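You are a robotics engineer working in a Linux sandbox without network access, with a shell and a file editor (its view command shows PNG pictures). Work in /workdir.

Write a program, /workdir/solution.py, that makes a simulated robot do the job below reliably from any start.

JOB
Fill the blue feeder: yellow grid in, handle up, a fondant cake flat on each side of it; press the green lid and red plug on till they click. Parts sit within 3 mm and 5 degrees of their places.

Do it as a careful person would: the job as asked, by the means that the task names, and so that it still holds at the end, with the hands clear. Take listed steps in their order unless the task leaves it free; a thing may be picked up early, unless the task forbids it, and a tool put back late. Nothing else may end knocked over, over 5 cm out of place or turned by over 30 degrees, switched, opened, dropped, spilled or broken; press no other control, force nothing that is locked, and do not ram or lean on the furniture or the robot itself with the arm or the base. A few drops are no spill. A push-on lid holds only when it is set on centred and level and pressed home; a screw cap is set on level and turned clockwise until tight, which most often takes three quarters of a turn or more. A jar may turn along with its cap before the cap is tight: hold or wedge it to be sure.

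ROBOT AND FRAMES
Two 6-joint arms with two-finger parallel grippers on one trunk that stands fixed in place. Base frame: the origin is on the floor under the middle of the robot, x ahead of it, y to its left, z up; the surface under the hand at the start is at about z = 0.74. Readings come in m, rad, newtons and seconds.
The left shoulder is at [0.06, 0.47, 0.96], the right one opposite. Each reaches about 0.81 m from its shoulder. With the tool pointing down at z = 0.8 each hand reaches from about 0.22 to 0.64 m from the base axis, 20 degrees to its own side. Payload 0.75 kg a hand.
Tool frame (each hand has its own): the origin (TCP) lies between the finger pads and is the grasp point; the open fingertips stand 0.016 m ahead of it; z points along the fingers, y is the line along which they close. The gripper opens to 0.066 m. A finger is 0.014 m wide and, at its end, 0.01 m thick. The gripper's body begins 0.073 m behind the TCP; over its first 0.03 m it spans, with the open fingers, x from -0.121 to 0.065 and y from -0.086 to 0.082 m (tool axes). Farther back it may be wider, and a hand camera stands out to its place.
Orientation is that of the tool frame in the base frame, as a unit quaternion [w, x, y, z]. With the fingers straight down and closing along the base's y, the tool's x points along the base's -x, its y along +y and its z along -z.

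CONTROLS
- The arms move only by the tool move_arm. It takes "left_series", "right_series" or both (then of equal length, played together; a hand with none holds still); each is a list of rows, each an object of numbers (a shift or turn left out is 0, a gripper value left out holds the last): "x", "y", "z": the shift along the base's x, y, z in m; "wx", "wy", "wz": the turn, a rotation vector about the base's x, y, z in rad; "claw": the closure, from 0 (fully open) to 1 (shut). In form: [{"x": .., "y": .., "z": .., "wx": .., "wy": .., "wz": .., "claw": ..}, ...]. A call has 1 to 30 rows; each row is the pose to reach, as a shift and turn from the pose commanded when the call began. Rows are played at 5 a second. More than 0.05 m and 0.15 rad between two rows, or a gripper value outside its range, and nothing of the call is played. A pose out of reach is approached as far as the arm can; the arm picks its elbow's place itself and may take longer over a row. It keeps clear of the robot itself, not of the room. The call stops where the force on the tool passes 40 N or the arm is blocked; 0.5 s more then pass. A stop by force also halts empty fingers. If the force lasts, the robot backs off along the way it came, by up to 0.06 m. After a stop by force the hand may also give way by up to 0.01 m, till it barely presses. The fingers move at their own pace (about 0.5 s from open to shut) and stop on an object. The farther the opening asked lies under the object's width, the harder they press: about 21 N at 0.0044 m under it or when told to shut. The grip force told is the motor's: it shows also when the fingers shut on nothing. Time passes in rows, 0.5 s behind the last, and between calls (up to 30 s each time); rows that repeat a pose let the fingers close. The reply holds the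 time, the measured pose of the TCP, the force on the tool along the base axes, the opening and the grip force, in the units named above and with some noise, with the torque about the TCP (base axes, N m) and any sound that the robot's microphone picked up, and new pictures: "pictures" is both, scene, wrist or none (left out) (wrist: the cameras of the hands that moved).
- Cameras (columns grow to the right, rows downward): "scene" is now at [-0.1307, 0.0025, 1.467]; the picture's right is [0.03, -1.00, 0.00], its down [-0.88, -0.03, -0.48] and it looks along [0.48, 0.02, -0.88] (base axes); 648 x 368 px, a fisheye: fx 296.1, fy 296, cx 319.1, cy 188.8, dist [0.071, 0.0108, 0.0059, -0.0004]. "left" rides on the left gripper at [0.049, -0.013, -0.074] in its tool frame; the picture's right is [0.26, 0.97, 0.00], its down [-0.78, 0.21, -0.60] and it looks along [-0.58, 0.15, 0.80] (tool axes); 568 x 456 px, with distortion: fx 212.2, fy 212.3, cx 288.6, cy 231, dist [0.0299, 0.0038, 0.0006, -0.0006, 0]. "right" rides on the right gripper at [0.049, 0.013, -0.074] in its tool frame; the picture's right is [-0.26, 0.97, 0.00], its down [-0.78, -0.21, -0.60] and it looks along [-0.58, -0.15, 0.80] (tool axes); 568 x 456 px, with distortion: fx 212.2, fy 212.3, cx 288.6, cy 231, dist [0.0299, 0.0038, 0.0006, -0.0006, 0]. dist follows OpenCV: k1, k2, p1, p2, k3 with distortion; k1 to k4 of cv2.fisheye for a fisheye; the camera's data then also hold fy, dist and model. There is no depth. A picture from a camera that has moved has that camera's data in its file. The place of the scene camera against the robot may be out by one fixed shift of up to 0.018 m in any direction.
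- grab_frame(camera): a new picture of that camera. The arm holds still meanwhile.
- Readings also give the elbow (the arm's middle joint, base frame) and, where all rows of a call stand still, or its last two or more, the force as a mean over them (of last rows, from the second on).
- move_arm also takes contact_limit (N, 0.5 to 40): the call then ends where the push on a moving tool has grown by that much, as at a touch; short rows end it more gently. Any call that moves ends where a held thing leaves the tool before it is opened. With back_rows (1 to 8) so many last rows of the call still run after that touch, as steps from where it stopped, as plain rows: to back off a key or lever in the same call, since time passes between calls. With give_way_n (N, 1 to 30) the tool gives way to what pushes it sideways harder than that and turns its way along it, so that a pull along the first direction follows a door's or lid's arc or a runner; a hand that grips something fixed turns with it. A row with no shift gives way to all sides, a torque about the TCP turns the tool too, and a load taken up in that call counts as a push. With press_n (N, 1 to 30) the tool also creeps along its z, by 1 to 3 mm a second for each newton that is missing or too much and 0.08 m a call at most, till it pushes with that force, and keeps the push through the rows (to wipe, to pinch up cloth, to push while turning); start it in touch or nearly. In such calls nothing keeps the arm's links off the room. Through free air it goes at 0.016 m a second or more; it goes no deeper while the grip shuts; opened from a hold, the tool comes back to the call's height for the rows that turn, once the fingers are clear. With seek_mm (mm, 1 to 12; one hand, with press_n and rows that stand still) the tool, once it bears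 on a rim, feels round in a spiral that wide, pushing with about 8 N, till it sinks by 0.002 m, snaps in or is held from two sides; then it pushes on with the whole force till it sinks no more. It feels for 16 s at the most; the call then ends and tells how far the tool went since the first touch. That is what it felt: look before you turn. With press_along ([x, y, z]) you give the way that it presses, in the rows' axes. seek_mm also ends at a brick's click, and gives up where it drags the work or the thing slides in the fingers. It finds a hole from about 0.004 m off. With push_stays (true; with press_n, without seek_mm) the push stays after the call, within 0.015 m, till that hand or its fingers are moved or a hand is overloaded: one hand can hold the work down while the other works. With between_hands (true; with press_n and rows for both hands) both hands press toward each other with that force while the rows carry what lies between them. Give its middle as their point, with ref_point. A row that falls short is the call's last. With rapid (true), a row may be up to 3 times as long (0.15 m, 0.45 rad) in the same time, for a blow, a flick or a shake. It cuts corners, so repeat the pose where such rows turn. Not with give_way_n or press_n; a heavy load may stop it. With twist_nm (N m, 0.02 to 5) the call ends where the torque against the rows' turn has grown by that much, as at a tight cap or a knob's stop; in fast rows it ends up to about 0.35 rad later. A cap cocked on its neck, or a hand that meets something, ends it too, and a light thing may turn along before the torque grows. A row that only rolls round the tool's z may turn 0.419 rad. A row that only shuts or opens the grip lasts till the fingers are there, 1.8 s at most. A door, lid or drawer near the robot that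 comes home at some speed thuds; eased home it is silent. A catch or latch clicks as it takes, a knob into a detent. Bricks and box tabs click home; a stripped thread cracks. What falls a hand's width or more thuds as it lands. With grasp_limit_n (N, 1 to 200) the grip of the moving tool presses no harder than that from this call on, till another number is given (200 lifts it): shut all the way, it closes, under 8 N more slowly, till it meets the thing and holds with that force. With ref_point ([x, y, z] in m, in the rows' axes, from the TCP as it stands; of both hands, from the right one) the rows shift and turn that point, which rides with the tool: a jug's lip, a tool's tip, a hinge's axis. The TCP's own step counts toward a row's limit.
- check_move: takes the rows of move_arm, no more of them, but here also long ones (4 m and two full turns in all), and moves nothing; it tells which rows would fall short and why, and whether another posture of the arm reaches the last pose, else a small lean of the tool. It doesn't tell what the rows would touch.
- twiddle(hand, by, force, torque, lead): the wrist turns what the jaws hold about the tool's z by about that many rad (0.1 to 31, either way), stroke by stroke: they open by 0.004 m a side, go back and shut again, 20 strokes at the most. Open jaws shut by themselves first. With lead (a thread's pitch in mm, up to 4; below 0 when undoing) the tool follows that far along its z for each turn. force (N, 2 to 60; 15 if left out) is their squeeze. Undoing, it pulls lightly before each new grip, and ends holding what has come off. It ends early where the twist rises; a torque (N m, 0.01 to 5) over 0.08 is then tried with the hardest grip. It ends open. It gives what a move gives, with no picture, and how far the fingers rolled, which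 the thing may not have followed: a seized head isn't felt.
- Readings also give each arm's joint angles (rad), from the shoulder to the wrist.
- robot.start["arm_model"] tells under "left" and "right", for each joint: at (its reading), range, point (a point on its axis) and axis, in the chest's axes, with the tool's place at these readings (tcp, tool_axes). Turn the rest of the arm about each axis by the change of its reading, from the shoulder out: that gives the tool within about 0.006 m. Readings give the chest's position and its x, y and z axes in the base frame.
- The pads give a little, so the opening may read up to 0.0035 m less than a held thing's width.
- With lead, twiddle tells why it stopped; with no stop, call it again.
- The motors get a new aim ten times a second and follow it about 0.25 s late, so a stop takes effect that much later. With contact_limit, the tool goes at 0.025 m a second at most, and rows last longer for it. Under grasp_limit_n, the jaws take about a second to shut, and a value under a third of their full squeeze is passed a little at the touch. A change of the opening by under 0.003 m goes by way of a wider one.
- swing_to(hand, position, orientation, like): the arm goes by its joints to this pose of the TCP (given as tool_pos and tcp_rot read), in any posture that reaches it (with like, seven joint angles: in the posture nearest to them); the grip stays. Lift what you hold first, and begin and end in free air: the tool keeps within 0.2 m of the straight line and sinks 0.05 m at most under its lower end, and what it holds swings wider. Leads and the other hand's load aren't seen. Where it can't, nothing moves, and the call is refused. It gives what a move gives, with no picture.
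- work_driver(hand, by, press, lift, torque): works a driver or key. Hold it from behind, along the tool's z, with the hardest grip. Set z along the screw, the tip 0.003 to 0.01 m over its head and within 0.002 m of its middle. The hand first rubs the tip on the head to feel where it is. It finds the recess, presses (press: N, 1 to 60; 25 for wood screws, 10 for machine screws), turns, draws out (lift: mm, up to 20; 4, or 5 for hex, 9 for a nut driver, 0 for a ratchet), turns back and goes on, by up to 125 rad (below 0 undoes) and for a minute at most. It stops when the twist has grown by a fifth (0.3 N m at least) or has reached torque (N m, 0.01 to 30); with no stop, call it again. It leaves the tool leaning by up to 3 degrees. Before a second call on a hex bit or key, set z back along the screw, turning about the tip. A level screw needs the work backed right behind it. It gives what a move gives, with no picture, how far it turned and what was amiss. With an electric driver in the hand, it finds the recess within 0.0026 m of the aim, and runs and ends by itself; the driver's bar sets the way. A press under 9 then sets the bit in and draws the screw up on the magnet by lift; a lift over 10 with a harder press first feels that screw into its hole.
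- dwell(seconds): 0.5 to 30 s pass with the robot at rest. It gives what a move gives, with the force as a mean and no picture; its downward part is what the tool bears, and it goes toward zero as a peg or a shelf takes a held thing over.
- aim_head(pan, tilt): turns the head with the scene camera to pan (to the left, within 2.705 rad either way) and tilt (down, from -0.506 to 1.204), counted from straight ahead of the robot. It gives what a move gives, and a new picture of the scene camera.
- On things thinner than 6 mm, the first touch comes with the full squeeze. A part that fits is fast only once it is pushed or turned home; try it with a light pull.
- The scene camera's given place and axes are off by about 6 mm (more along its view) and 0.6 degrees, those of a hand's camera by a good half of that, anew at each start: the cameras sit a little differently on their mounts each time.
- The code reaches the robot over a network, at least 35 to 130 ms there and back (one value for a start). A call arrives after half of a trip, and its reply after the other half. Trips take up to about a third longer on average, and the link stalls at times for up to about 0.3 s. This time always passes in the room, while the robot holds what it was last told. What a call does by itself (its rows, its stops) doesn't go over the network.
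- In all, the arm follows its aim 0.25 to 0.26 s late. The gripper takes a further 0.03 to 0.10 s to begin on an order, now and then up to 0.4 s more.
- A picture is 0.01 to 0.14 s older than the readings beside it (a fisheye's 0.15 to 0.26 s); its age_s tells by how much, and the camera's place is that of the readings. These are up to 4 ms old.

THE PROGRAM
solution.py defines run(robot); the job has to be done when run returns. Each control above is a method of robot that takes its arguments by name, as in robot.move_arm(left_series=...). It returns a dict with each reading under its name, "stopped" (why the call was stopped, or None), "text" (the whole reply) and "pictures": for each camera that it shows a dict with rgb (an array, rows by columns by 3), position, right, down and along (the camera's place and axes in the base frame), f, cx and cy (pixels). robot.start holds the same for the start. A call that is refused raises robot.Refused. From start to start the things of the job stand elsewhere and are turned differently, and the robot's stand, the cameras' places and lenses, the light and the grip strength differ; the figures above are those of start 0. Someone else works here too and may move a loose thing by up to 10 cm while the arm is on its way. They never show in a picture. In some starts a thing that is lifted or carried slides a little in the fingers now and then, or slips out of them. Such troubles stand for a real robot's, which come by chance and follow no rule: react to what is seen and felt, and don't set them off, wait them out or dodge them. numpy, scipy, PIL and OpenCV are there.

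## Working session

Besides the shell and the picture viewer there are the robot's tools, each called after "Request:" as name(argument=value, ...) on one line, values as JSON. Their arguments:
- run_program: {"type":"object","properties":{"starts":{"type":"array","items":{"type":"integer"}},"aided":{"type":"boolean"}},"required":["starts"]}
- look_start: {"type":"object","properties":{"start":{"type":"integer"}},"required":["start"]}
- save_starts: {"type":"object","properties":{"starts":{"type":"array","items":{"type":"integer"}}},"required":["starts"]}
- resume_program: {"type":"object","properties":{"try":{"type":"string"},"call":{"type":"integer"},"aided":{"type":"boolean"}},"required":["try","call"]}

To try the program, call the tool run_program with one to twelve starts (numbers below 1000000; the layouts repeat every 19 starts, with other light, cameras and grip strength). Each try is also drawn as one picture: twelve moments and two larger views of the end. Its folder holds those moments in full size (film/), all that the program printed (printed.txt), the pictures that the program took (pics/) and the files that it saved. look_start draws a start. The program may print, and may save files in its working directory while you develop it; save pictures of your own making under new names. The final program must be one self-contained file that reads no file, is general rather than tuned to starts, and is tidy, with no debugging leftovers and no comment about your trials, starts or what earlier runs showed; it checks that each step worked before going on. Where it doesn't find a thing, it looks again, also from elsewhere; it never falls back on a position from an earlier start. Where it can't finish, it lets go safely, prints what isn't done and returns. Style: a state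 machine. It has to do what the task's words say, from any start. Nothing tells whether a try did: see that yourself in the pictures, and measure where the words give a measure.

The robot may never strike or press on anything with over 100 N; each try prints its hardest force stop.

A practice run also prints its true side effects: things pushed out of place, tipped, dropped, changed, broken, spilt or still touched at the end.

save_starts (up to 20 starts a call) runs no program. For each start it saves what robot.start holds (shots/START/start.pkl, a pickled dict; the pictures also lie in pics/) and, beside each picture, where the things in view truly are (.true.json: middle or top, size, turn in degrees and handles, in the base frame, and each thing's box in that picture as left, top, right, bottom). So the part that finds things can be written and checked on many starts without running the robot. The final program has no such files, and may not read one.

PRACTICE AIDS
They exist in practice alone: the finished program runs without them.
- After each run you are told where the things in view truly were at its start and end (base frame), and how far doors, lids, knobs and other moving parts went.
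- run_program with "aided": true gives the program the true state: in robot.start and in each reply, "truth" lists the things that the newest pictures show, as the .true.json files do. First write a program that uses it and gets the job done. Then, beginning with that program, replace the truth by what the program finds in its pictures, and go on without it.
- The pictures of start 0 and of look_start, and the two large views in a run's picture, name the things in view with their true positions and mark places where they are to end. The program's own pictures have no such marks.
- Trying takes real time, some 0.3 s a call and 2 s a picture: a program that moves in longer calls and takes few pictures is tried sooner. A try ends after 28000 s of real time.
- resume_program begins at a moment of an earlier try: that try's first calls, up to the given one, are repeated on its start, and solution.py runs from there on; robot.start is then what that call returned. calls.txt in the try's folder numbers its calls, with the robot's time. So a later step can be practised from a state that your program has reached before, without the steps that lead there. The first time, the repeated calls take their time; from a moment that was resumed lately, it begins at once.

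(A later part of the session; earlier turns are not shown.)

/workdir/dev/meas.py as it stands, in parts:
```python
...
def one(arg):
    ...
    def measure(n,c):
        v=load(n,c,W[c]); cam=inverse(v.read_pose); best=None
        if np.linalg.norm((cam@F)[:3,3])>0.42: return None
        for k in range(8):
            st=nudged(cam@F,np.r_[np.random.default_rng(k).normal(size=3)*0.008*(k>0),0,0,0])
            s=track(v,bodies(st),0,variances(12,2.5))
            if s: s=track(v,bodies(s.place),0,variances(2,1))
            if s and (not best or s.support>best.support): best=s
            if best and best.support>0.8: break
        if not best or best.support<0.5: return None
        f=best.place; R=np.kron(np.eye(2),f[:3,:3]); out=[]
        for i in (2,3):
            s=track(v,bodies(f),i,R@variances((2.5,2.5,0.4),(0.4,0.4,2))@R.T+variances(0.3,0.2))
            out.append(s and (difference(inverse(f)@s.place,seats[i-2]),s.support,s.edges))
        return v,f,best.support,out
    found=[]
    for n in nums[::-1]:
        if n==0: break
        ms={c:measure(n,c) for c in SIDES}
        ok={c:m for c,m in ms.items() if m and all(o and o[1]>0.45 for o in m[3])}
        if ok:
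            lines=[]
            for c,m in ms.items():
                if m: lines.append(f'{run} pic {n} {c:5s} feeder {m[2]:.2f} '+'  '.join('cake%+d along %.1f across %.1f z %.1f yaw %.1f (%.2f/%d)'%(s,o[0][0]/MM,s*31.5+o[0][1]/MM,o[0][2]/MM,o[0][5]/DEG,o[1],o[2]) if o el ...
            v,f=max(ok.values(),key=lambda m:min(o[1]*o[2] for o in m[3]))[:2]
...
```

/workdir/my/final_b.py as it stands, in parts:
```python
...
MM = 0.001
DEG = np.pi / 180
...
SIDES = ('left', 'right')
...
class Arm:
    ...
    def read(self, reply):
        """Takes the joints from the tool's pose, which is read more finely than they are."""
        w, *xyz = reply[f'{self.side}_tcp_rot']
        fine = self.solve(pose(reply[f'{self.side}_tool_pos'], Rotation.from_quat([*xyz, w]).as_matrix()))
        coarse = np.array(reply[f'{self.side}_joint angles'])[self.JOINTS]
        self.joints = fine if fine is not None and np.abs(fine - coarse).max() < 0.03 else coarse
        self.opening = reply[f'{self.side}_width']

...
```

View /workdir/my/m064.png

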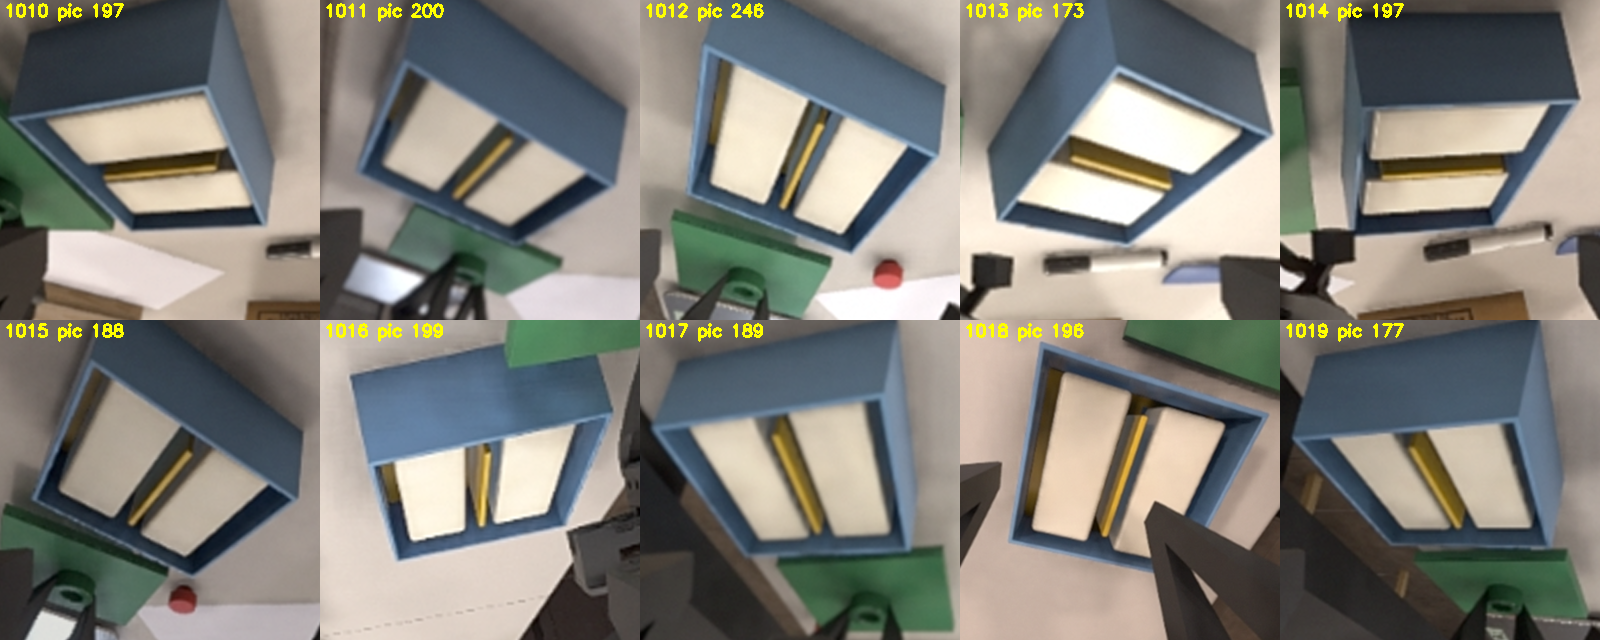

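```bash
cd /workdir; nproc; python3 - <<'E'
s=open('dev/meas.py').read()
s=s.replace('''    found=[]
    for n in nums[::-1]:''','''    if os.environ.get('PICS'):
        lo,hi=map(int,os.environ['PICS'].split(':')); lines=[]; ims=[]
        for n in [n for n in nums if lo<=n<=hi]:
            for c in (*SIDES,'scene'):
                m=measure(n,c)
                if m: lines.append(f'{run} pic {n} {c:5s} feeder {m[2]:.2f} '+'  '.join('cake%+d along %.1f across %.1f z %.1f yaw %.1f (%.2f/%d)'%(s,o[0][0]/MM,s*31.5+o[0][1]/MM,o[0][2]/MM,o[0][5]/DEG,o[1],o[2]) if o else '-' for s,o in zip((-1,1),m[3])))
        return lines,np.zeros((320,320,3),np.uint8)
    for n in nums[::-1]:''').replace("if np.linalg.norm((cam@F)[:3,3])>0.42: return None","if c!='scene' and np.linalg.norm((cam@F)[:3,3])>0.42: return None")
open('dev/meas.py','w').write(s)
E
ls runs/064_start1015/pics | grep scene.png | tr '\n' ' '; echo; ls runs/064_start1019/pics | grep scene.png | tr '\n' ' '; echo
export OMP_NUM_THREADS=1 OPENBLAS_NUM_THREADS=1
time PICS=85:188 python3 dev/meas.py my/x.png 064_start1015:0.514:0.052:-94 064_start1019:0.322:0.055:-89
```

```text
2
000_scene.png 006_scene.png 015_scene.png 037_scene.png 044_scene.png 052_scene.png 058_scene.png 064_scene.png 066_scene.png 069_scene.png 086_scene.png 088_scene.png 096_scene.png 106_scene.png 109_scene.png 127_scene.png 130_scene.png 137_scene.png 147_scene.png 150_scene.png 153_scene.png 166_scene.png 167_scene.png 188_scene.png 190_scene.png 199_scene.png 211_scene.png 216_scene.png 232_scene.png 236_scene.png 243_scene.png 248_scene.png 253_scene.png 
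000_scene.png 005_scene.png 030_scene.png 036_scene.png 044_scene.png 051_scene.png 053_scene.png 057_scene.png 079_scene.png 081_scene.png 087_scene.png 097_scene.png 100_scene.png 117_scene.png 119_scene.png 124_scene.png 133_scene.png 136_scene.png 139_scene.png 152_scene.png 153_scene.png 177_scene.png 180_scene.png 185_scene.png 190_scene.png 195_scene.png 211_scene.png 214_scene.png 221_scene.png 229_scene.png 234_scene.png 
064_start1015 pic 86 right feeder 0.87 cake-1 along -0.0 across -31.8 z -0.0 yaw -0.1 (0.00/1)  cake+1 along 0.0 across 31.5 z -0.0 yaw 0.0 (0.00/0)
064_start1015 pic 86 scene feeder 0.89 cake-1 along 0.0 across -31.5 z 0.0 yaw 0.0 (0.00/0)  cake+1 along 0.0 across 31.5 z -0.0 yaw 0.0 (0.00/2)
064_start1015 pic 88 left  feeder 0.73 cake-1 along 0.0 across -31.5 z 0.0 yaw -0.0 (0.00/0)  cake+1 along 0.3 across 33.3 z 0.0 yaw -0.2 (0.00/21)
064_start1015 pic 88 right feeder 0.85 cake-1 along 0.0 across -31.6 z -0.0 yaw -0.0 (0.00/0)  cake+1 along 0.0 across 31.5 z 0.0 yaw 0.0 (0.00/0)
064_start1015 pic 88 scene feeder 0.81 cake-1 along 0.0 across -31.5 z 0.0 yaw -0.0 (0.00/0)  cake+1 along 0.0 across 32.9 z 0.1 yaw -0.0 (0.29/10)
064_start1015 pic 96 left  feeder 0.78 cake-1 along 1.9 across -35.5 z 0.0 yaw 0.1 (0.08/18)  cake+1 along 0.4 across 31.3 z 0.0 yaw -0.2 (0.00/17)
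064_start1015 pic 96 right feeder 0.77 cake-1 along -0.0 across -31.4 z 0.0 yaw 0.0 (0.00/0)  cake+1 along -0.0 across 31.4 z -0.0 yaw -0.0 (0.00/1)
064_start1015 pic 96 scene feeder 0.82 cake-1 along -0.0 across -31.5 z -0.0 yaw -0.0 (0.00/6)  cake+1 along -0.0 across 31.1 z -0.0 yaw -0.1 (0.00/2)
064_start1015 pic 106 left  feeder 0.71 cake-1 along 3.0 across -34.2 z 0.0 yaw 2.6 (0.02/27)  cake+1 along 0.0 across 31.9 z 0.0 yaw -0.2 (0.00/1)
064_start1015 pic 106 right feeder 0.84 cake-1 along -0.0 across -31.5 z 0.0 yaw 0.0 (0.00/0)  cake+1 along 0.2 across 31.8 z 0.0 yaw -0.0 (0.00/3)
064_start1015 pic 106 scene feeder 0.87 cake-1 along -0.1 across -31.3 z 0.0 yaw 0.0 (0.01/1)  cake+1 along 0.0 across 31.5 z -0.0 yaw 0.0 (0.00/0)
064_start1015 pic 109 left  feeder 0.85 cake-1 along -0.5 across -32.4 z -0.5 yaw 0.5 (0.73/87)  cake+1 along 0.3 across 31.4 z -0.0 yaw 0.1 (0.00/0)
064_start1015 pic 109 right feeder 0.83 cake-1 along -1.2 across -32.7 z -0.0 yaw -0.2 (0.88/44)  cake+1 along 0.0 across 31.5 z 0.0 yaw 0.0 (0.00/0)
064_start1015 pic 109 scene feeder 0.94 cake-1 along -0.9 across -33.2 z -0.1 yaw 0.1 (0.80/42)  cake+1 along 0.0 across 31.5 z 0.0 yaw -0.0 (0.00/0)
064_start1015 pic 127 right feeder 0.90 cake-1 along -1.4 across -32.6 z 0.0 yaw 0.2 (0.72/46)  cake+1 along -0.0 across 31.5 z -0.0 yaw -0.0 (0.00/0)
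064_start1015 pic 127 scene feeder 0.94 cake-1 along -0.9 across -33.0 z -0.1 yaw 0.1 (0.82/42)  cake+1 along 0.0 across 31.4 z -0.0 yaw 0.0 (0.00/2)
064_start1015 pic 130 right feeder 0.85 cake-1 along -1.0 across -32.8 z 0.0 yaw 0.3 (0.70/46)  cake+1 along 0.0 across 31.5 z 0.0 yaw 0.0 (0.00/0)
064_start1015 pic 130 scene feeder 0.81 cake-1 along -0.6 across -33.6 z -0.1 yaw 0.1 (0.74/40)  cake+1 along 0.0 across 31.5 z -0.0 yaw 0.0 (0.00/0)
064_start1015 pic 137 right feeder 0.83 cake-1 along -0.8 across -32.9 z -0.0 yaw 0.3 (0.69/46)  cake+1 along 0.0 across 31.5 z -0.0 yaw 0.0 (0.00/0)
064_start1015 pic 137 scene feeder 0.80 cake-1 along -0.5 across -33.8 z -0.1 yaw 0.1 (0.72/40)  cake+1 along 0.0 across 30.8 z -0.0 yaw 0.2 (0.00/10)
064_start1015 pic 147 right feeder 0.75 cake-1 along -0.7 across -32.9 z -0.0 yaw 0.3 (0.63/46)  cake+1 along 0.0 across 31.5 z 0.0 yaw 0.0 (0.00/0)
064_start1015 pic 147 scene feeder 0.82 cake-1 along -0.6 across -33.8 z -0.1 yaw 0.0 (0.78/42)  cake+1 along -0.2 across 31.6 z 0.0 yaw 0.1 (0.01/4)
064_start1015 pic 150 left  feeder 0.90 cake-1 along -1.3 across -31.7 z -0.2 yaw 0.2 (0.75/50)  cake+1 along -1.1 across 29.2 z -0.2 yaw 1.0 (0.87/56)
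064_start1015 pic 150 right feeder 0.92 cake-1 along -1.3 across -32.6 z 0.0 yaw 0.2 (0.66/46)  cake+1 along -1.0 across 29.8 z -0.0 yaw 0.6 (0.88/46)
064_start1015 pic 150 scene feeder 0.92 cake-1 along -0.7 across -32.9 z -0.0 yaw -0.0 (0.76/40)  cake+1 along -0.8 across 30.4 z -0.0 yaw -0.0 (0.87/46)
064_start1015 pic 153 left  feeder 0.90 cake-1 along -0.9 across -32.0 z -0.3 yaw 0.4 (0.86/48)  cake+1 along 0.2 across 28.7 z -0.4 yaw 1.1 (0.74/59)
064_start1015 pic 153 right feeder 0.91 cake-1 along -1.0 across -32.7 z 0.0 yaw 0.2 (0.69/46)  cake+1 along -0.6 across 29.7 z -0.1 yaw 0.5 (0.88/40)
064_start1015 pic 153 scene feeder 0.91 cake-1 along -0.8 across -33.1 z -0.1 yaw -0.0 (0.85/44)  cake+1 along -0.5 across 30.6 z -0.0 yaw -0.2 (0.67/30)
064_start1015 pic 166 left  feeder 0.90 cake-1 along -0.9 across -32.1 z -0.3 yaw 0.5 (0.62/54)  cake+1 along 0.2 across 30.6 z -0.1 yaw 0.6 (0.85/66)
064_start1015 pic 166 right feeder 0.94 cake-1 along -1.1 across -32.6 z 0.0 yaw 0.2 (0.69/46)  cake+1 along -0.0 across 31.6 z -0.0 yaw 0.5 (0.88/51)
064_start1015 pic 166 scene feeder 0.88 cake-1 along -0.9 across -33.2 z -0.1 yaw 0.1 (0.81/42)  cake+1 along -0.2 across 31.3 z -0.0 yaw 0.1 (0.85/47)
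064_start1015 pic 167 left  feeder 0.90 cake-1 along -0.8 across -32.1 z -0.4 yaw 0.5 (0.60/51)  cake+1 along 0.2 across 30.6 z -0.1 yaw 0.6 (0.87/62)
064_start1015 pic 167 right feeder 0.95 cake-1 along -1.1 across -32.6 z 0.0 yaw 0.2 (0.69/46)  cake+1 along -0.1 across 31.7 z -0.0 yaw 0.5 (0.88/48)
064_start1015 pic 167 scene feeder 0.90 cake-1 along -0.9 across -33.1 z -0.1 yaw 0.1 (0.81/42)  cake+1 along -0.2 across 31.4 z -0.0 yaw 0.1 (0.85/47)
064_start1015 pic 188 left  feeder 0.84 cake-1 along 1.0 across -32.3 z 0.0 yaw 0.5 (0.81/45)  cake+1 along 2.7 across 32.1 z 0.1 yaw 0.9 (0.90/47)
064_start1015 pic 188 scene feeder 0.94 cake-1 along -1.0 across -33.0 z -0.0 yaw 0.0 (0.84/43)  cake+1 along -0.3 across 31.8 z 0.0 yaw 0.0 (0.85/48)
064_start1019 pic 87 left  feeder 0.71 cake-1 along 3.4 across -26.8 z -0.1 yaw -0.3 (0.01/26)  cake+1 along 0.0 across 34.0 z 0.0 yaw -0.9 (0.08/8)
064_start1019 pic 87 right feeder 0.80 cake-1 along -0.0 across -31.5 z -0.0 yaw 0.0 (0.00/0)  cake+1 along -0.0 across 31.5 z 0.0 yaw 0.0 (0.00/0)
064_start1019 pic 87 scene feeder 0.81 cake-1 along 0.0 across -31.5 z -0.0 yaw 0.0 (0.00/0)  cake+1 along -0.0 across 31.5 z 0.0 yaw 0.1 (0.00/4)
064_start1019 pic 97 left  feeder 0.69 cake-1 along 0.0 across -31.5 z 0.0 yaw 0.0 (0.00/0)  cake+1 along 1.6 across 35.0 z 0.0 yaw 0.2 (0.30/44)
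064_start1019 pic 97 right feeder 0.90 cake-1 along -0.3 across -31.5 z 0.0 yaw 0.1 (0.00/1)  cake+1 along -0.0 across 31.5 z 0.0 yaw 0.0 (0.00/1)
064_start1019 pic 97 scene feeder 0.77 cake-1 along -0.0 across -31.5 z -0.0 yaw 0.0 (0.00/0)  cake+1 along 0.2 across 31.5 z 0.0 yaw -0.0 (0.11/8)
064_start1019 pic 100 left  feeder 0.87 cake-1 along 0.0 across -31.5 z -0.0 yaw 0.0 (0.00/0)  cake+1 along -0.1 across 31.4 z 0.3 yaw 0.0 (0.92/90)
064_start1019 pic 100 right feeder 0.91 cake-1 along 0.0 across -31.5 z 0.0 yaw 0.0 (0.00/0)  cake+1 along -1.9 across 31.9 z 0.1 yaw 0.7 (0.87/50)
064_start1019 pic 100 scene feeder 0.86 cake-1 along -0.0 across -31.5 z 0.0 yaw 0.0 (0.00/0)  cake+1 along -0.5 across 31.7 z 0.0 yaw -0.1 (0.82/59)
064_start1019 pic 117 right feeder 0.89 cake-1 along 0.0 across -31.5 z -0.0 yaw -0.0 (0.00/0)  cake+1 along -2.5 across 31.6 z 0.3 yaw -0.1 (0.88/63)
064_start1019 pic 117 scene feeder 0.90 cake-1 along -0.0 across -31.5 z 0.0 yaw 0.0 (0.00/0)  cake+1 along -0.4 across 32.5 z 0.0 yaw -0.1 (0.81/59)
064_start1019 pic 119 right feeder 0.80 cake-1 along 0.0 across -31.5 z -0.0 yaw -0.0 (0.00/0)  cake+1 along -2.2 across 31.6 z 0.2 yaw -0.2 (0.89/63)
064_start1019 pic 119 scene feeder 0.85 cake-1 along -0.7 across -32.9 z -0.0 yaw 0.4 (0.17/10)  cake+1 along -0.3 across 31.5 z 0.0 yaw -0.4 (0.85/41)
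064_start1019 pic 124 right feeder 0.76 cake-1 along -0.0 across -31.5 z -0.0 yaw 0.0 (0.00/0)  cake+1 along -2.1 across 31.7 z 0.2 yaw -0.3 (0.89/62)
064_start1019 pic 124 scene feeder 0.86 cake-1 along 0.5 across -31.9 z -0.0 yaw 0.0 (0.07/5)  cake+1 along 1.2 across 31.1 z -0.0 yaw 0.1 (0.84/40)
064_start1019 pic 133 left  feeder 0.77 cake-1 along 1.7 across -27.5 z 0.0 yaw -0.2 (0.36/44)  cake+1 along -0.0 across 30.5 z -0.2 yaw 0.1 (0.72/27)
064_start1019 pic 133 right feeder 0.80 cake-1 along 0.4 across -29.2 z -0.1 yaw 0.3 (0.04/29)  cake+1 along -2.4 across 31.7 z 0.2 yaw -0.2 (0.89/63)
064_start1019 pic 133 scene feeder 0.87 cake-1 along 0.4 across -31.5 z 0.0 yaw -0.0 (0.13/9)  cake+1 along 0.3 across 30.8 z -0.0 yaw -0.1 (0.83/36)
064_start1019 pic 136 left  feeder 0.92 cake-1 along -0.1 across -30.9 z 0.3 yaw -0.6 (0.91/89)  cake+1 along 0.1 across 30.9 z -0.2 yaw -0.1 (0.41/64)
064_start1019 pic 136 right feeder 0.94 cake-1 along -1.7 across -30.3 z 0.1 yaw -0.8 (0.89/76)  cake+1 along -2.2 across 31.8 z 0.2 yaw -0.4 (0.89/63)
064_start1019 pic 136 scene feeder 0.84 cake-1 along -0.8 across -31.8 z 0.0 yaw 0.0 (0.80/46)  cake+1 along 0.2 across 31.4 z -0.0 yaw 0.2 (0.79/43)
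064_start1019 pic 139 left  feeder 0.95 cake-1 along -0.6 across -31.0 z 0.1 yaw -0.6 (0.90/49)  cake+1 along -0.2 across 30.7 z -0.3 yaw 0.1 (0.78/36)
064_start1019 pic 139 right feeder 0.94 cake-1 along -1.5 across -30.4 z 0.1 yaw -0.7 (0.87/71)  cake+1 along -2.1 across 31.7 z 0.2 yaw -0.2 (0.89/63)
064_start1019 pic 139 scene feeder 0.82 cake-1 along -0.9 across -31.5 z 0.0 yaw -0.2 (0.78/39)  cake+1 along -0.1 across 31.2 z -0.0 yaw 0.1 (0.74/24)
064_start1019 pic 152 left  feeder 0.94 cake-1 along 0.3 across -31.4 z -0.0 yaw 0.0 (0.86/55)  cake+1 along -0.2 across 30.9 z -0.3 yaw -0.0 (0.51/49)
064_start1019 pic 152 right feeder 0.92 cake-1 along -0.4 across -30.9 z 0.1 yaw -0.1 (0.89/74)  cake+1 along -2.1 across 31.7 z 0.2 yaw -0.2 (0.89/63)
064_start1019 pic 152 scene feeder 0.95 cake-1 along 0.4 across -33.2 z -0.0 yaw 0.1 (0.86/47)  cake+1 along 0.1 across 31.8 z 0.0 yaw -0.0 (0.78/29)
064_start1019 pic 153 left  feeder 0.90 cake-1 along 0.2 across -31.4 z -0.0 yaw -0.0 (0.87/56)  cake+1 along -0.0 across 30.8 z -0.3 yaw 0.0 (0.49/49)
064_start1019 pic 153 right feeder 0.91 cake-1 along -0.5 across -31.0 z 0.1 yaw -0.2 (0.89/77)  cake+1 along -2.3 across 31.7 z 0.2 yaw -0.3 (0.89/63)
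064_start1019 pic 153 scene feeder 0.95 cake-1 along 0.3 across -33.1 z -0.0 yaw 0.1 (0.86/47)  cake+1 along 0.1 across 31.9 z 0.0 yaw -0.1 (0.79/29)
064_start1019 pic 177 left  feeder 0.93 cake-1 along -1.4 across -30.6 z -0.1 yaw 0.2 (0.88/56)  cake+1 along -2.7 across 32.1 z -0.2 yaw 0.1 (0.86/45)
064_start1019 pic 177 right feeder 0.77 cake-1 along 0.0 across -31.5 z 0.0 yaw 0.0 (0.00/0)  cake+1 along -0.0 across 31.5 z -0.0 yaw 0.0 (0.00/0)
064_start1019 pic 177 scene feeder 0.92 cake-1 along 0.3 across -33.5 z -0.1 yaw 0.2 (0.88/59)  cake+1 along -0.6 across 32.7 z 0.0 yaw -0.1 (0.89/61)
064_start1019 pic 180 left  feeder 0.60 cake-1 along -0.0 across -31.5 z 0.0 yaw 0.0 (0.00/0)  cake+1 along 0.0 across 31.5 z -0.0 yaw 0.0 (0.00/0)
064_start1019 pic 180 scene feeder 0.78 cake-1 along -0.0 across -31.5 z -0.0 yaw 0.0 (0.00/0)  cake+1 along -0.0 across 31.6 z 0.0 yaw 0.1 (0.00/1)
064_start1019 pic 185 left  feeder 0.61 cake-1 along -0.0 across -31.5 z -0.0 yaw 0.0 (0.00/0)  cake+1 along 0.0 across 31.5 z -0.0 yaw 0.0 (0.00/0)
064_start1019 pic 185 scene feeder 0.73 cake-1 along -0.0 across -31.5 z 0.0 yaw 0.0 (0.00/0)  cake+1 along 0.0 across 31.5 z -0.0 yaw -0.0 (0.00/3)
real	1m31.442s
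user	1m54.743s
sys	0m0.638s
```

Request:
run_program(starts=[1020,1021,1022,1023,1024,1025,1026,1027,1028,1029])

```text
start 1020: the program ran to its end; ended at 437 s after 244 calls; force stops 0; side effects: none; picture: runs/065_start1020/film.png
truly, at the start (base frame, m): fondant feeder middle [0.368, 0.04, 0.767], turned -88.0 degrees; bee grid middle [0.341, 0.222, 0.762], turned -165.0 degrees; fondant cake middle [0.448, 0.455, 0.759], turned 151.0 degrees; fondant cake middle [0.482, 0.236, 0.759], turned 43.0 degrees; feeder lid middle [0.382, -0.099, 0.754], turned -92.0 degrees; vent plug middle [0.325, -0.206, 0.751], turned -53.0 degrees; silicone spatula middle [0.61, 0.36, 0.746], turned -86.0 degrees; marker pen middle [0.58, 0.13, 0.749], turned -82.0 degrees; kitchen scale middle [0.39, -0.335, 0.749], turned -90.0 degrees; kitchen scale tare button middle [0.314, -0.39, 0.759], slid to -0.0 (shut 0.0, open 0.002); top wax paper sheet middle [0.664, -0.193, 0.741]; middle wax paper sheet middle [0.663, -0.195, 0.741]; bottom wax paper sheet middle [0.662, -0.197, 0.74]
truly, at the end (base frame, m): fondant feeder middle [0.367, 0.04, 0.767], turned -89.0 degrees; feeder lid middle [0.367, 0.04, 0.8], turned -88.0 degrees; vent plug middle [0.367, 0.04, 0.817], turned 180.0 degrees; kitchen scale tare button middle [0.314, -0.39, 0.759], slid to -0.0 (shut 0.0, open 0.002); kitchen scale middle [0.39, -0.335, 0.749], turned -90.0 degrees; wire bow middle [0.598, 0.7, 0.75], turned -90.0 degrees; silicone spatula middle [0.61, 0.36, 0.746], turned -86.0 degrees
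truly, parts that move: kitchen scale tare button slides from 0 (shut) to 2 (open) mm: -0 at the start, -0 to -0 on the way, -0 at the end; opened carton front flap turns from 0 (shut) to 150 (open) degrees: -0 at the start, -0 to -0 on the way, -0 at the end; opened carton left flap turns from 0 (shut) to 150 (open) degrees: -0 at the start, -0 to -0 on the way, -0 at the end
The feeder is filled and shut.

start 1021: the program ran to its end; ended at 453 s after 236 calls; force stops 0; side effects: none; picture: runs/065_start1021/film.png
truly, at the start (base frame, m): fondant feeder middle [0.432, 0.051, 0.767], turned -95.0 degrees; bee grid middle [0.467, 0.206, 0.762], turned 96.0 degrees; fondant cake middle [0.413, 0.383, 0.759], turned 142.0 degrees; fondant cake middle [0.545, 0.384, 0.759], turned 124.0 degrees; feeder lid middle [0.457, -0.096, 0.754], turned -92.0 degrees; vent plug middle [0.369, -0.213, 0.751], turned -159.0 degrees; marker pen middle [0.63, 0.13, 0.749], turned -82.0 degrees; kitchen scale middle [0.44, -0.335, 0.749], turned -90.0 degrees; kitchen scale tare button middle [0.364, -0.39, 0.759], slid to -0.0 (shut 0.0, open 0.002); silicone spatula middle [0.66, 0.36, 0.746], turned -86.0 degrees
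truly, at the end (base frame, m): fondant feeder middle [0.431, 0.05, 0.767], turned -95.0 degrees; feeder lid middle [0.431, 0.05, 0.8], turned -95.0 degrees; vent plug middle [0.431, 0.05, 0.817], turned 45.0 degrees; kitchen scale tare button middle [0.364, -0.39, 0.759], slid to -0.0 (shut 0.0, open 0.002); kitchen scale middle [0.44, -0.335, 0.749], turned -90.0 degrees; wire bow middle [0.648, 0.7, 0.75], turned -90.0 degrees
truly, parts that move: kitchen scale tare button slides from 0 (shut) to 2 (open) mm: -0 at the start, -0 to -0 on the way, -0 at the end; opened carton front flap turns from 0 (shut) to 150 (open) degrees: -0 at the start, -0 to -0 on the way, -0 at the end; opened carton left flap turns from 0 (shut) to 150 (open) degrees: -0 at the start, -0 to -0 on the way, -0 at the end
The feeder is filled and shut.

start 1022: the program ran to its end; ended at 488 s after 253 calls; force stops 0; side effects: none; picture: runs/065_start1022/film.png
truly, at the start (base frame, m): fondant feeder middle [0.377, -0.095, 0.767], turned -101.0 degrees; bee grid middle [0.439, 0.058, 0.762], turned -99.0 degrees; fondant cake middle [0.309, 0.18, 0.759], turned -70.0 degrees; fondant cake middle [0.486, 0.186, 0.759], turned -43.0 degrees; feeder lid middle [0.364, -0.249, 0.754], turned -87.0 degrees; vent plug middle [0.367, -0.351, 0.751], turned 56.0 degrees; marker pen middle [0.58, -0.02, 0.749], turned -82.0 degrees; kitchen scale middle [0.39, -0.485, 0.749], turned -90.0 degrees; kitchen scale tare button middle [0.314, -0.54, 0.759], slid to -0.0 (shut 0.0, open 0.002); top wax paper sheet middle [0.664, -0.343, 0.741]; middle wax paper sheet middle [0.663, -0.345, 0.741]; bottom wax paper sheet middle [0.662, -0.347, 0.74]
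truly, at the end (base frame, m): fondant feeder middle [0.376, -0.094, 0.767], turned -100.0 degrees; feeder lid middle [0.376, -0.094, 0.8], turned 80.0 degrees; vent plug middle [0.376, -0.094, 0.817], turned 112.0 degrees; kitchen scale tare button middle [0.314, -0.54, 0.759], slid to -0.0 (shut 0.0, open 0.002); kitchen scale middle [0.39, -0.485, 0.749], turned -90.0 degrees; wire bow middle [0.598, 0.55, 0.75], turned -90.0 degrees; bottom wax paper sheet middle [0.662, -0.347, 0.74]; middle wax paper sheet middle [0.663, -0.345, 0.741]; top wax paper sheet middle [0.664, -0.343, 0.741]
truly, parts that move: kitchen scale tare button slides from 0 (shut) to 2 (open) mm: -0 at the start, -0 to -0 on the way, -0 at the end; opened carton front flap turns from 0 (shut) to 150 (open) degrees: -0 at the start, -0 to -0 on the way, -0 at the end; opened carton left flap turns from 0 (shut) to 150 (open) degrees: -0 at the start, -0 to -0 on the way, -0 at the end
reach: the plug isn't where it was
The feeder is filled and shut.

start 1023: the program ran to its end; ended at 445 s after 253 calls; force stops 0; side effects: none; picture: runs/065_start1023/film.png
truly, at the start (base frame, m): fondant feeder middle [0.471, 0.065, 0.767], turned -72.0 degrees; bee grid middle [0.416, 0.218, 0.762], turned -90.0 degrees; fondant cake middle [0.412, 0.389, 0.759], turned -153.0 degrees; fondant cake middle [0.531, 0.343, 0.759], turned -105.0 degrees; feeder lid middle [0.459, -0.095, 0.754], turned -86.0 degrees; vent plug middle [0.486, -0.203, 0.751], turned -117.0 degrees; silicone spatula middle [0.66, 0.36, 0.746], turned -86.0 degrees; marker pen middle [0.63, 0.13, 0.749], turned -82.0 degrees; kitchen scale middle [0.44, -0.335, 0.749], turned -90.0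 degrees; kitchen scale tare button middle [0.364, -0.39, 0.759], slid to -0.0 (shut 0.0, open 0.002)
truly, at the end (base frame, m): fondant feeder middle [0.471, 0.066, 0.767], turned -72.0 degrees; feeder lid middle [0.471, 0.066, 0.8], turned -72.0 degrees; vent plug middle [0.471, 0.066, 0.817], turned 9.0 degrees; kitchen scale tare button middle [0.364, -0.39, 0.759], slid to -0.0 (shut 0.0, open 0.002); kitchen scale middle [0.44, -0.335, 0.749], turned -90.0 degrees; wire bow middle [0.648, 0.7, 0.75], turned -90.0 degrees
truly, parts that move: kitchen scale tare button slides from 0 (shut) to 2 (open) mm: -0 at the start, -0 to -0 on the way, -0 at the end; opened carton front flap turns from 0 (shut) to 150 (open) degrees: -0 at the start, -0 to -0 on the way, -0 at the end; opened carton left flap turns from 0 (shut) to 150 (open) degrees: -0 at the start, -0 to -0 on the way, -0 at the end
The feeder is filled and shut.

start 1024: the program ran to its end; ended at 426 s after 213 calls; force stops 0; side effects: none; picture: runs/065_start1024/film.png
truly, at the start (base frame, m): fondant feeder middle [0.383, -0.04, 0.767], turned -85.0 degrees; bee grid middle [0.378, 0.121, 0.762], turned 30.0 degrees; fondant cake middle [0.346, 0.316, 0.759], turned 17.0 degrees; fondant cake middle [0.48, 0.284, 0.759], turned 124.0 degrees; feeder lid middle [0.384, -0.228, 0.754], turned -105.0 degrees; vent plug middle [0.529, -0.085, 0.751], turned 105.0 degrees; marker pen middle [0.58, 0.03, 0.749], turned -82.0 degrees; kitchen scale middle [0.39, -0.435, 0.749], turned -90.0 degrees; top wax paper sheet middle [0.664, -0.293, 0.741]; middle wax paper sheet middle [0.663, -0.295, 0.741]; bottom wax paper sheet middle [0.662, -0.297, 0.74];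 kitchen scale tare button middle [0.314, -0.49, 0.759], slid to -0.0 (shut 0.0, open 0.002)
truly, at the end (base frame, m): fondant feeder middle [0.386, -0.044, 0.767], turned -84.0 degrees; feeder lid middle [0.386, -0.044, 0.8], turned -84.0 degrees; vent plug middle [0.386, -0.044, 0.817], turned 101.0 degrees; kitchen scale tare button middle [0.314, -0.49, 0.759], slid to -0.0 (shut 0.0, open 0.002); kitchen scale middle [0.39, -0.435, 0.749], turned -90.0 degrees; wire bow middle [0.598, 0.6, 0.75], turned -90.0 degrees
truly, parts that move: kitchen scale tare button slides from 0 (shut) to 2 (open) mm: -0 at the start, -0 to -0 on the way, -0 at the end; opened carton front flap turns from 0 (shut) to 150 (open) degrees: -0 at the start, -0 to -0 on the way, -0 at the end; opened carton left flap turns from 0 (shut) to 150 (open) degrees: -0 at the start, -0 to -0 on the way, -0 at the end; opened carton right flap turns from 0 (shut) to 150 (open) degrees: -0 at the start, -0 to -0 on the way, -0 at the end
The feeder is filled and shut.

start 1025: the program ran to its end; ended at 417 s after 218 calls; force stops 0; side effects: none; picture: runs/065_start1025/film.png
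truly, at the start (base frame, m): fondant feeder middle [0.527, 0.041, 0.767], turned -91.0 degrees; bee grid middle [0.537, 0.226, 0.762], turned 178.0 degrees; fondant cake middle [0.406, 0.268, 0.759], turned -109.0 degrees; fondant cake middle [0.549, 0.363, 0.759], turned 85.0 degrees; feeder lid middle [0.482, -0.099, 0.754], turned -92.0 degrees; vent plug middle [0.473, -0.208, 0.751], turned 14.0 degrees; kitchen scale middle [0.49, -0.335, 0.749], turned -90.0 degrees; kitchen scale tare button middle [0.414, -0.39, 0.759], slid to -0.0 (shut 0.0, open 0.002); marker pen middle [0.68, 0.13, 0.749], turned -82.0 degrees
truly, at the end (base frame, m): fondant feeder middle [0.527, 0.041, 0.767], turned -90.0 degrees; feeder lid middle [0.527, 0.041, 0.8], turned -90.0 degrees; vent plug middle [0.527, 0.041, 0.817], turned 124.0 degrees; kitchen scale tare button middle [0.414, -0.39, 0.759], slid to -0.0 (shut 0.0, open 0.002); kitchen scale middle [0.49, -0.335, 0.749], turned -90.0 degrees; wire bow middle [0.698, 0.7, 0.75], turned -90.0 degrees
truly, parts that move: kitchen scale tare button slides from 0 (shut) to 2 (open) mm: -0 at the start, -0 to -0 on the way, -0 at the end; opened carton front flap turns from 0 (shut) to 150 (open) degrees: -0 at the start, -0 to -0 on the way, -0 at the end; opened carton left flap turns from 0 (shut) to 150 (open) degrees: -0 at the start, -0 to -0 on the way, -0 at the end
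The feeder is filled and shut.

start 1026: the program ran to its end; ended at 472 s after 233 calls; force stops 0; side effects: none; picture: runs/065_start1026/film.png
truly, at the start (base frame, m): fondant feeder middle [0.34, 0.064, 0.767], turned -94.0 degrees; bee grid middle [0.319, 0.212, 0.762], turned -97.0 degrees; fondant cake middle [0.406, 0.47, 0.759], turned 162.0 degrees; fondant cake middle [0.329, 0.319, 0.759], turned 171.0 degrees; feeder lid middle [0.335, -0.087, 0.754], turned -100.0 degrees; vent plug middle [0.354, -0.201, 0.751], turned 70.0 degrees; marker pen middle [0.53, 0.13, 0.749], turned -82.0 degrees; kitchen scale middle [0.34, -0.335, 0.749], turned -90.0 degrees; top wax paper sheet middle [0.614, -0.193, 0.741]; middle wax paper sheet middle [0.613, -0.195, 0.741]; bottom wax paper sheet middle [0.612, -0.197, 0.74]; silicone spatula middle [0.56, 0.36, 0.746], turned -86.0 degrees; kitchen scale tare button middle [0.264, -0.39, 0.759], slid to -0.0 (shut 0.0, open 0.002)
truly, at the end (base frame, m): fondant feeder middle [0.339, 0.066, 0.767], turned -94.0 degrees; feeder lid middle [0.339, 0.066, 0.8], turned -94.0 degrees; vent plug middle [0.339, 0.066, 0.817], turned -125.0 degrees; kitchen scale tare button middle [0.264, -0.39, 0.759], slid to -0.0 (shut 0.0, open 0.002); wire bow middle [0.548, 0.7, 0.75], turned -90.0 degrees; kitchen scale middle [0.34, -0.335, 0.749], turned -90.0 degrees; silicone spatula middle [0.56, 0.36, 0.746], turned -86.0 degrees
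truly, parts that move: kitchen scale tare button slides from 0 (shut) to 2 (open) mm: -0 at the start, -0 to -0 on the way, -0 at the end; opened carton front flap turns from 0 (shut) to 150 (open) degrees: -0 at the start, -0 to -0 on the way, -0 at the end; opened carton left flap turns from 0 (shut) to 150 (open) degrees: -0 at the start, -0 to -0 on the way, -0 at the end; opened carton right flap turns from 0 (shut) to 150 (open) degrees: -0 at the start, -0 to -0 on the way, -0 at the end
The feeder is filled and shut.

start 1027: the program ran to its end; ended at 423 s after 232 calls; force stops 0; side effects: none; picture: runs/065_start1027/film.png
truly, at the start (base frame, m): fondant feeder middle [0.481, 0.055, 0.767], turned -95.0 degrees; bee grid middle [0.448, 0.248, 0.762], turned -108.0 degrees; fondant cake middle [0.39, 0.396, 0.759], turned -61.0 degrees; fondant cake middle [0.543, 0.419, 0.759], turned 89.0 degrees; feeder lid middle [0.476, -0.091, 0.754], turned -88.0 degrees; vent plug middle [0.394, -0.201, 0.751], turned -49.0 degrees; kitchen scale middle [0.44, -0.335, 0.749], turned -90.0 degrees; marker pen middle [0.63, 0.13, 0.749], turned -82.0 degrees; kitchen scale tare button middle [0.364, -0.39, 0.759], slid to -0.0 (shut 0.0, open 0.002); silicone spatula middle [0.66, 0.36, 0.746], turned -86.0 degrees
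truly, at the end (base frame, m): fondant feeder middle [0.477, 0.053, 0.767], turned -94.0 degrees; feeder lid middle [0.477, 0.053, 0.8], turned -94.0 degrees; vent plug middle [0.477, 0.053, 0.817], turned 178.0 degrees; kitchen scale tare button middle [0.364, -0.39, 0.759], slid to -0.0 (shut 0.0, open 0.002); kitchen scale middle [0.44, -0.335, 0.749], turned -90.0 degrees; wire bow middle [0.648, 0.7, 0.75], turned -90.0 degrees; silicone spatula middle [0.66, 0.36, 0.746], turned -86.0 degrees
truly, parts that move: kitchen scale tare button slides from 0 (shut) to 2 (open) mm: -0 at the start, -0 to -0 on the way, -0 at the end; opened carton front flap turns from 0 (shut) to 150 (open) degrees: -0 at the start, -0 to -0 on the way, -0 at the end; opened carton left flap turns from 0 (shut) to 150 (open) degrees: -0 at the start, -0 to -0 on the way, -0 at the end
The feeder is filled and shut.

start 1028: the program ran to its end; ended at 437 s after 252 calls; force stops 0; side effects: none; picture: runs/065_start1028/film.png
truly, at the start (base frame, m): fondant feeder middle [0.5, -0.001, 0.767], turned -91.0 degrees; bee grid middle [0.572, 0.157, 0.762], turned -96.0 degrees; fondant cake middle [0.409, 0.276, 0.759], turned -93.0 degrees; fondant cake middle [0.62, 0.396, 0.759], turned -77.0 degrees; feeder lid middle [0.485, -0.141, 0.754], turned -91.0 degrees; vent plug middle [0.613, -0.123, 0.751], turned 53.0 degrees; kitchen scale middle [0.49, -0.385, 0.749], turned -90.0 degrees; kitchen scale tare button middle [0.414, -0.44, 0.759], slid to -0.0 (shut 0.0, open 0.002); marker pen middle [0.68, 0.08, 0.749], turned -82.0 degrees; bottom wax paper sheet middle [0.762, -0.247, 0.74]; middle wax paper sheet middle [0.763, -0.245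, 0.741]; top wax paper sheet middle [0.764, -0.243, 0.741]
truly, at the end (base frame, m): fondant feeder middle [0.498, -0.001, 0.767], turned -91.0 degrees; feeder lid middle [0.498, -0.001, 0.8], turned -90.0 degrees; vent plug middle [0.498, -0.001, 0.817], turned 83.0 degrees; kitchen scale tare button middle [0.414, -0.44, 0.759], slid to -0.0 (shut 0.0, open 0.002); kitchen scale middle [0.49, -0.385, 0.749], turned -90.0 degrees; wire bow middle [0.698, 0.65, 0.75], turned -90.0 degrees
truly, parts that move: kitchen scale tare button slides from 0 (shut) to 2 (open) mm: -0 at the start, -0 to -0 on the way, -0 at the end; opened carton front flap turns from 0 (shut) to 150 (open) degrees: -0 at the start, -0 to -0 on the way, -0 at the end; opened carton left flap turns from 0 (shut) to 150 (open) degrees: -0 at the start, -0 to -0 on the way, -0 at the end
The feeder is filled and shut.

start 1029: the program ran to its end; ended at 597 s after 285 calls; force stops 0; side effects: none; picture: runs/065_start1029/film.png
truly, at the start (base frame, m): fondant feeder middle [0.383, -0.11, 0.767], turned -90.0 degrees; bee grid middle [0.432, 0.067, 0.762], turned 0.0 degrees; fondant cake middle [0.394, 0.173, 0.759], turned 2.0 degrees; fondant cake middle [0.4, 0.311, 0.759], turned -171.0 degrees; feeder lid middle [0.382, -0.25, 0.754], turned -93.0 degrees; vent plug middle [0.46, -0.363, 0.751], turned -169.0 degrees; marker pen middle [0.58, -0.02, 0.749], turned -82.0 degrees; silicone spatula middle [0.61, 0.21, 0.746], turned -86.0 degrees; kitchen scale middle [0.39, -0.485, 0.749], turned -90.0 degrees; kitchen scale tare button middle [0.314, -0.54, 0.759], slid to -0.0 (shut 0.0, open 0.002); top wax paper sheet middle [0.664, -0.343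, 0.741]; middle wax paper sheet middle [0.663, -0.345, 0.741]
truly, at the end (base frame, m): fondant feeder middle [0.376, -0.104, 0.767], turned -90.0 degrees; feeder lid middle [0.376, -0.104, 0.8], turned 90.0 degrees; vent plug middle [0.376, -0.104, 0.817], turned -17.0 degrees; kitchen scale tare button middle [0.314, -0.54, 0.759], slid to -0.0 (shut 0.0, open 0.002); kitchen scale middle [0.39, -0.485, 0.749], turned -90.0 degrees; wire bow middle [0.598, 0.55, 0.75], turned -90.0 degrees; bottom wax paper sheet middle [0.662, -0.347, 0.74]
truly, parts that move: kitchen scale tare button slides from 0 (shut) to 2 (open) mm: -0 at the start, -0 to -0 on the way, -0 at the end; opened carton left flap turns from 0 (shut) to 150 (open) degrees: -0 at the start, -0 to -0 on the way, -0 at the end; opened carton front flap turns from 0 (shut) to 150 (open) degrees: -0 at the start, -0 to -0 on the way, -0 at the end
lower: the grid has caught on the feeder
lower: the grid has caught on the feeder
The feeder is filled and shut.
```

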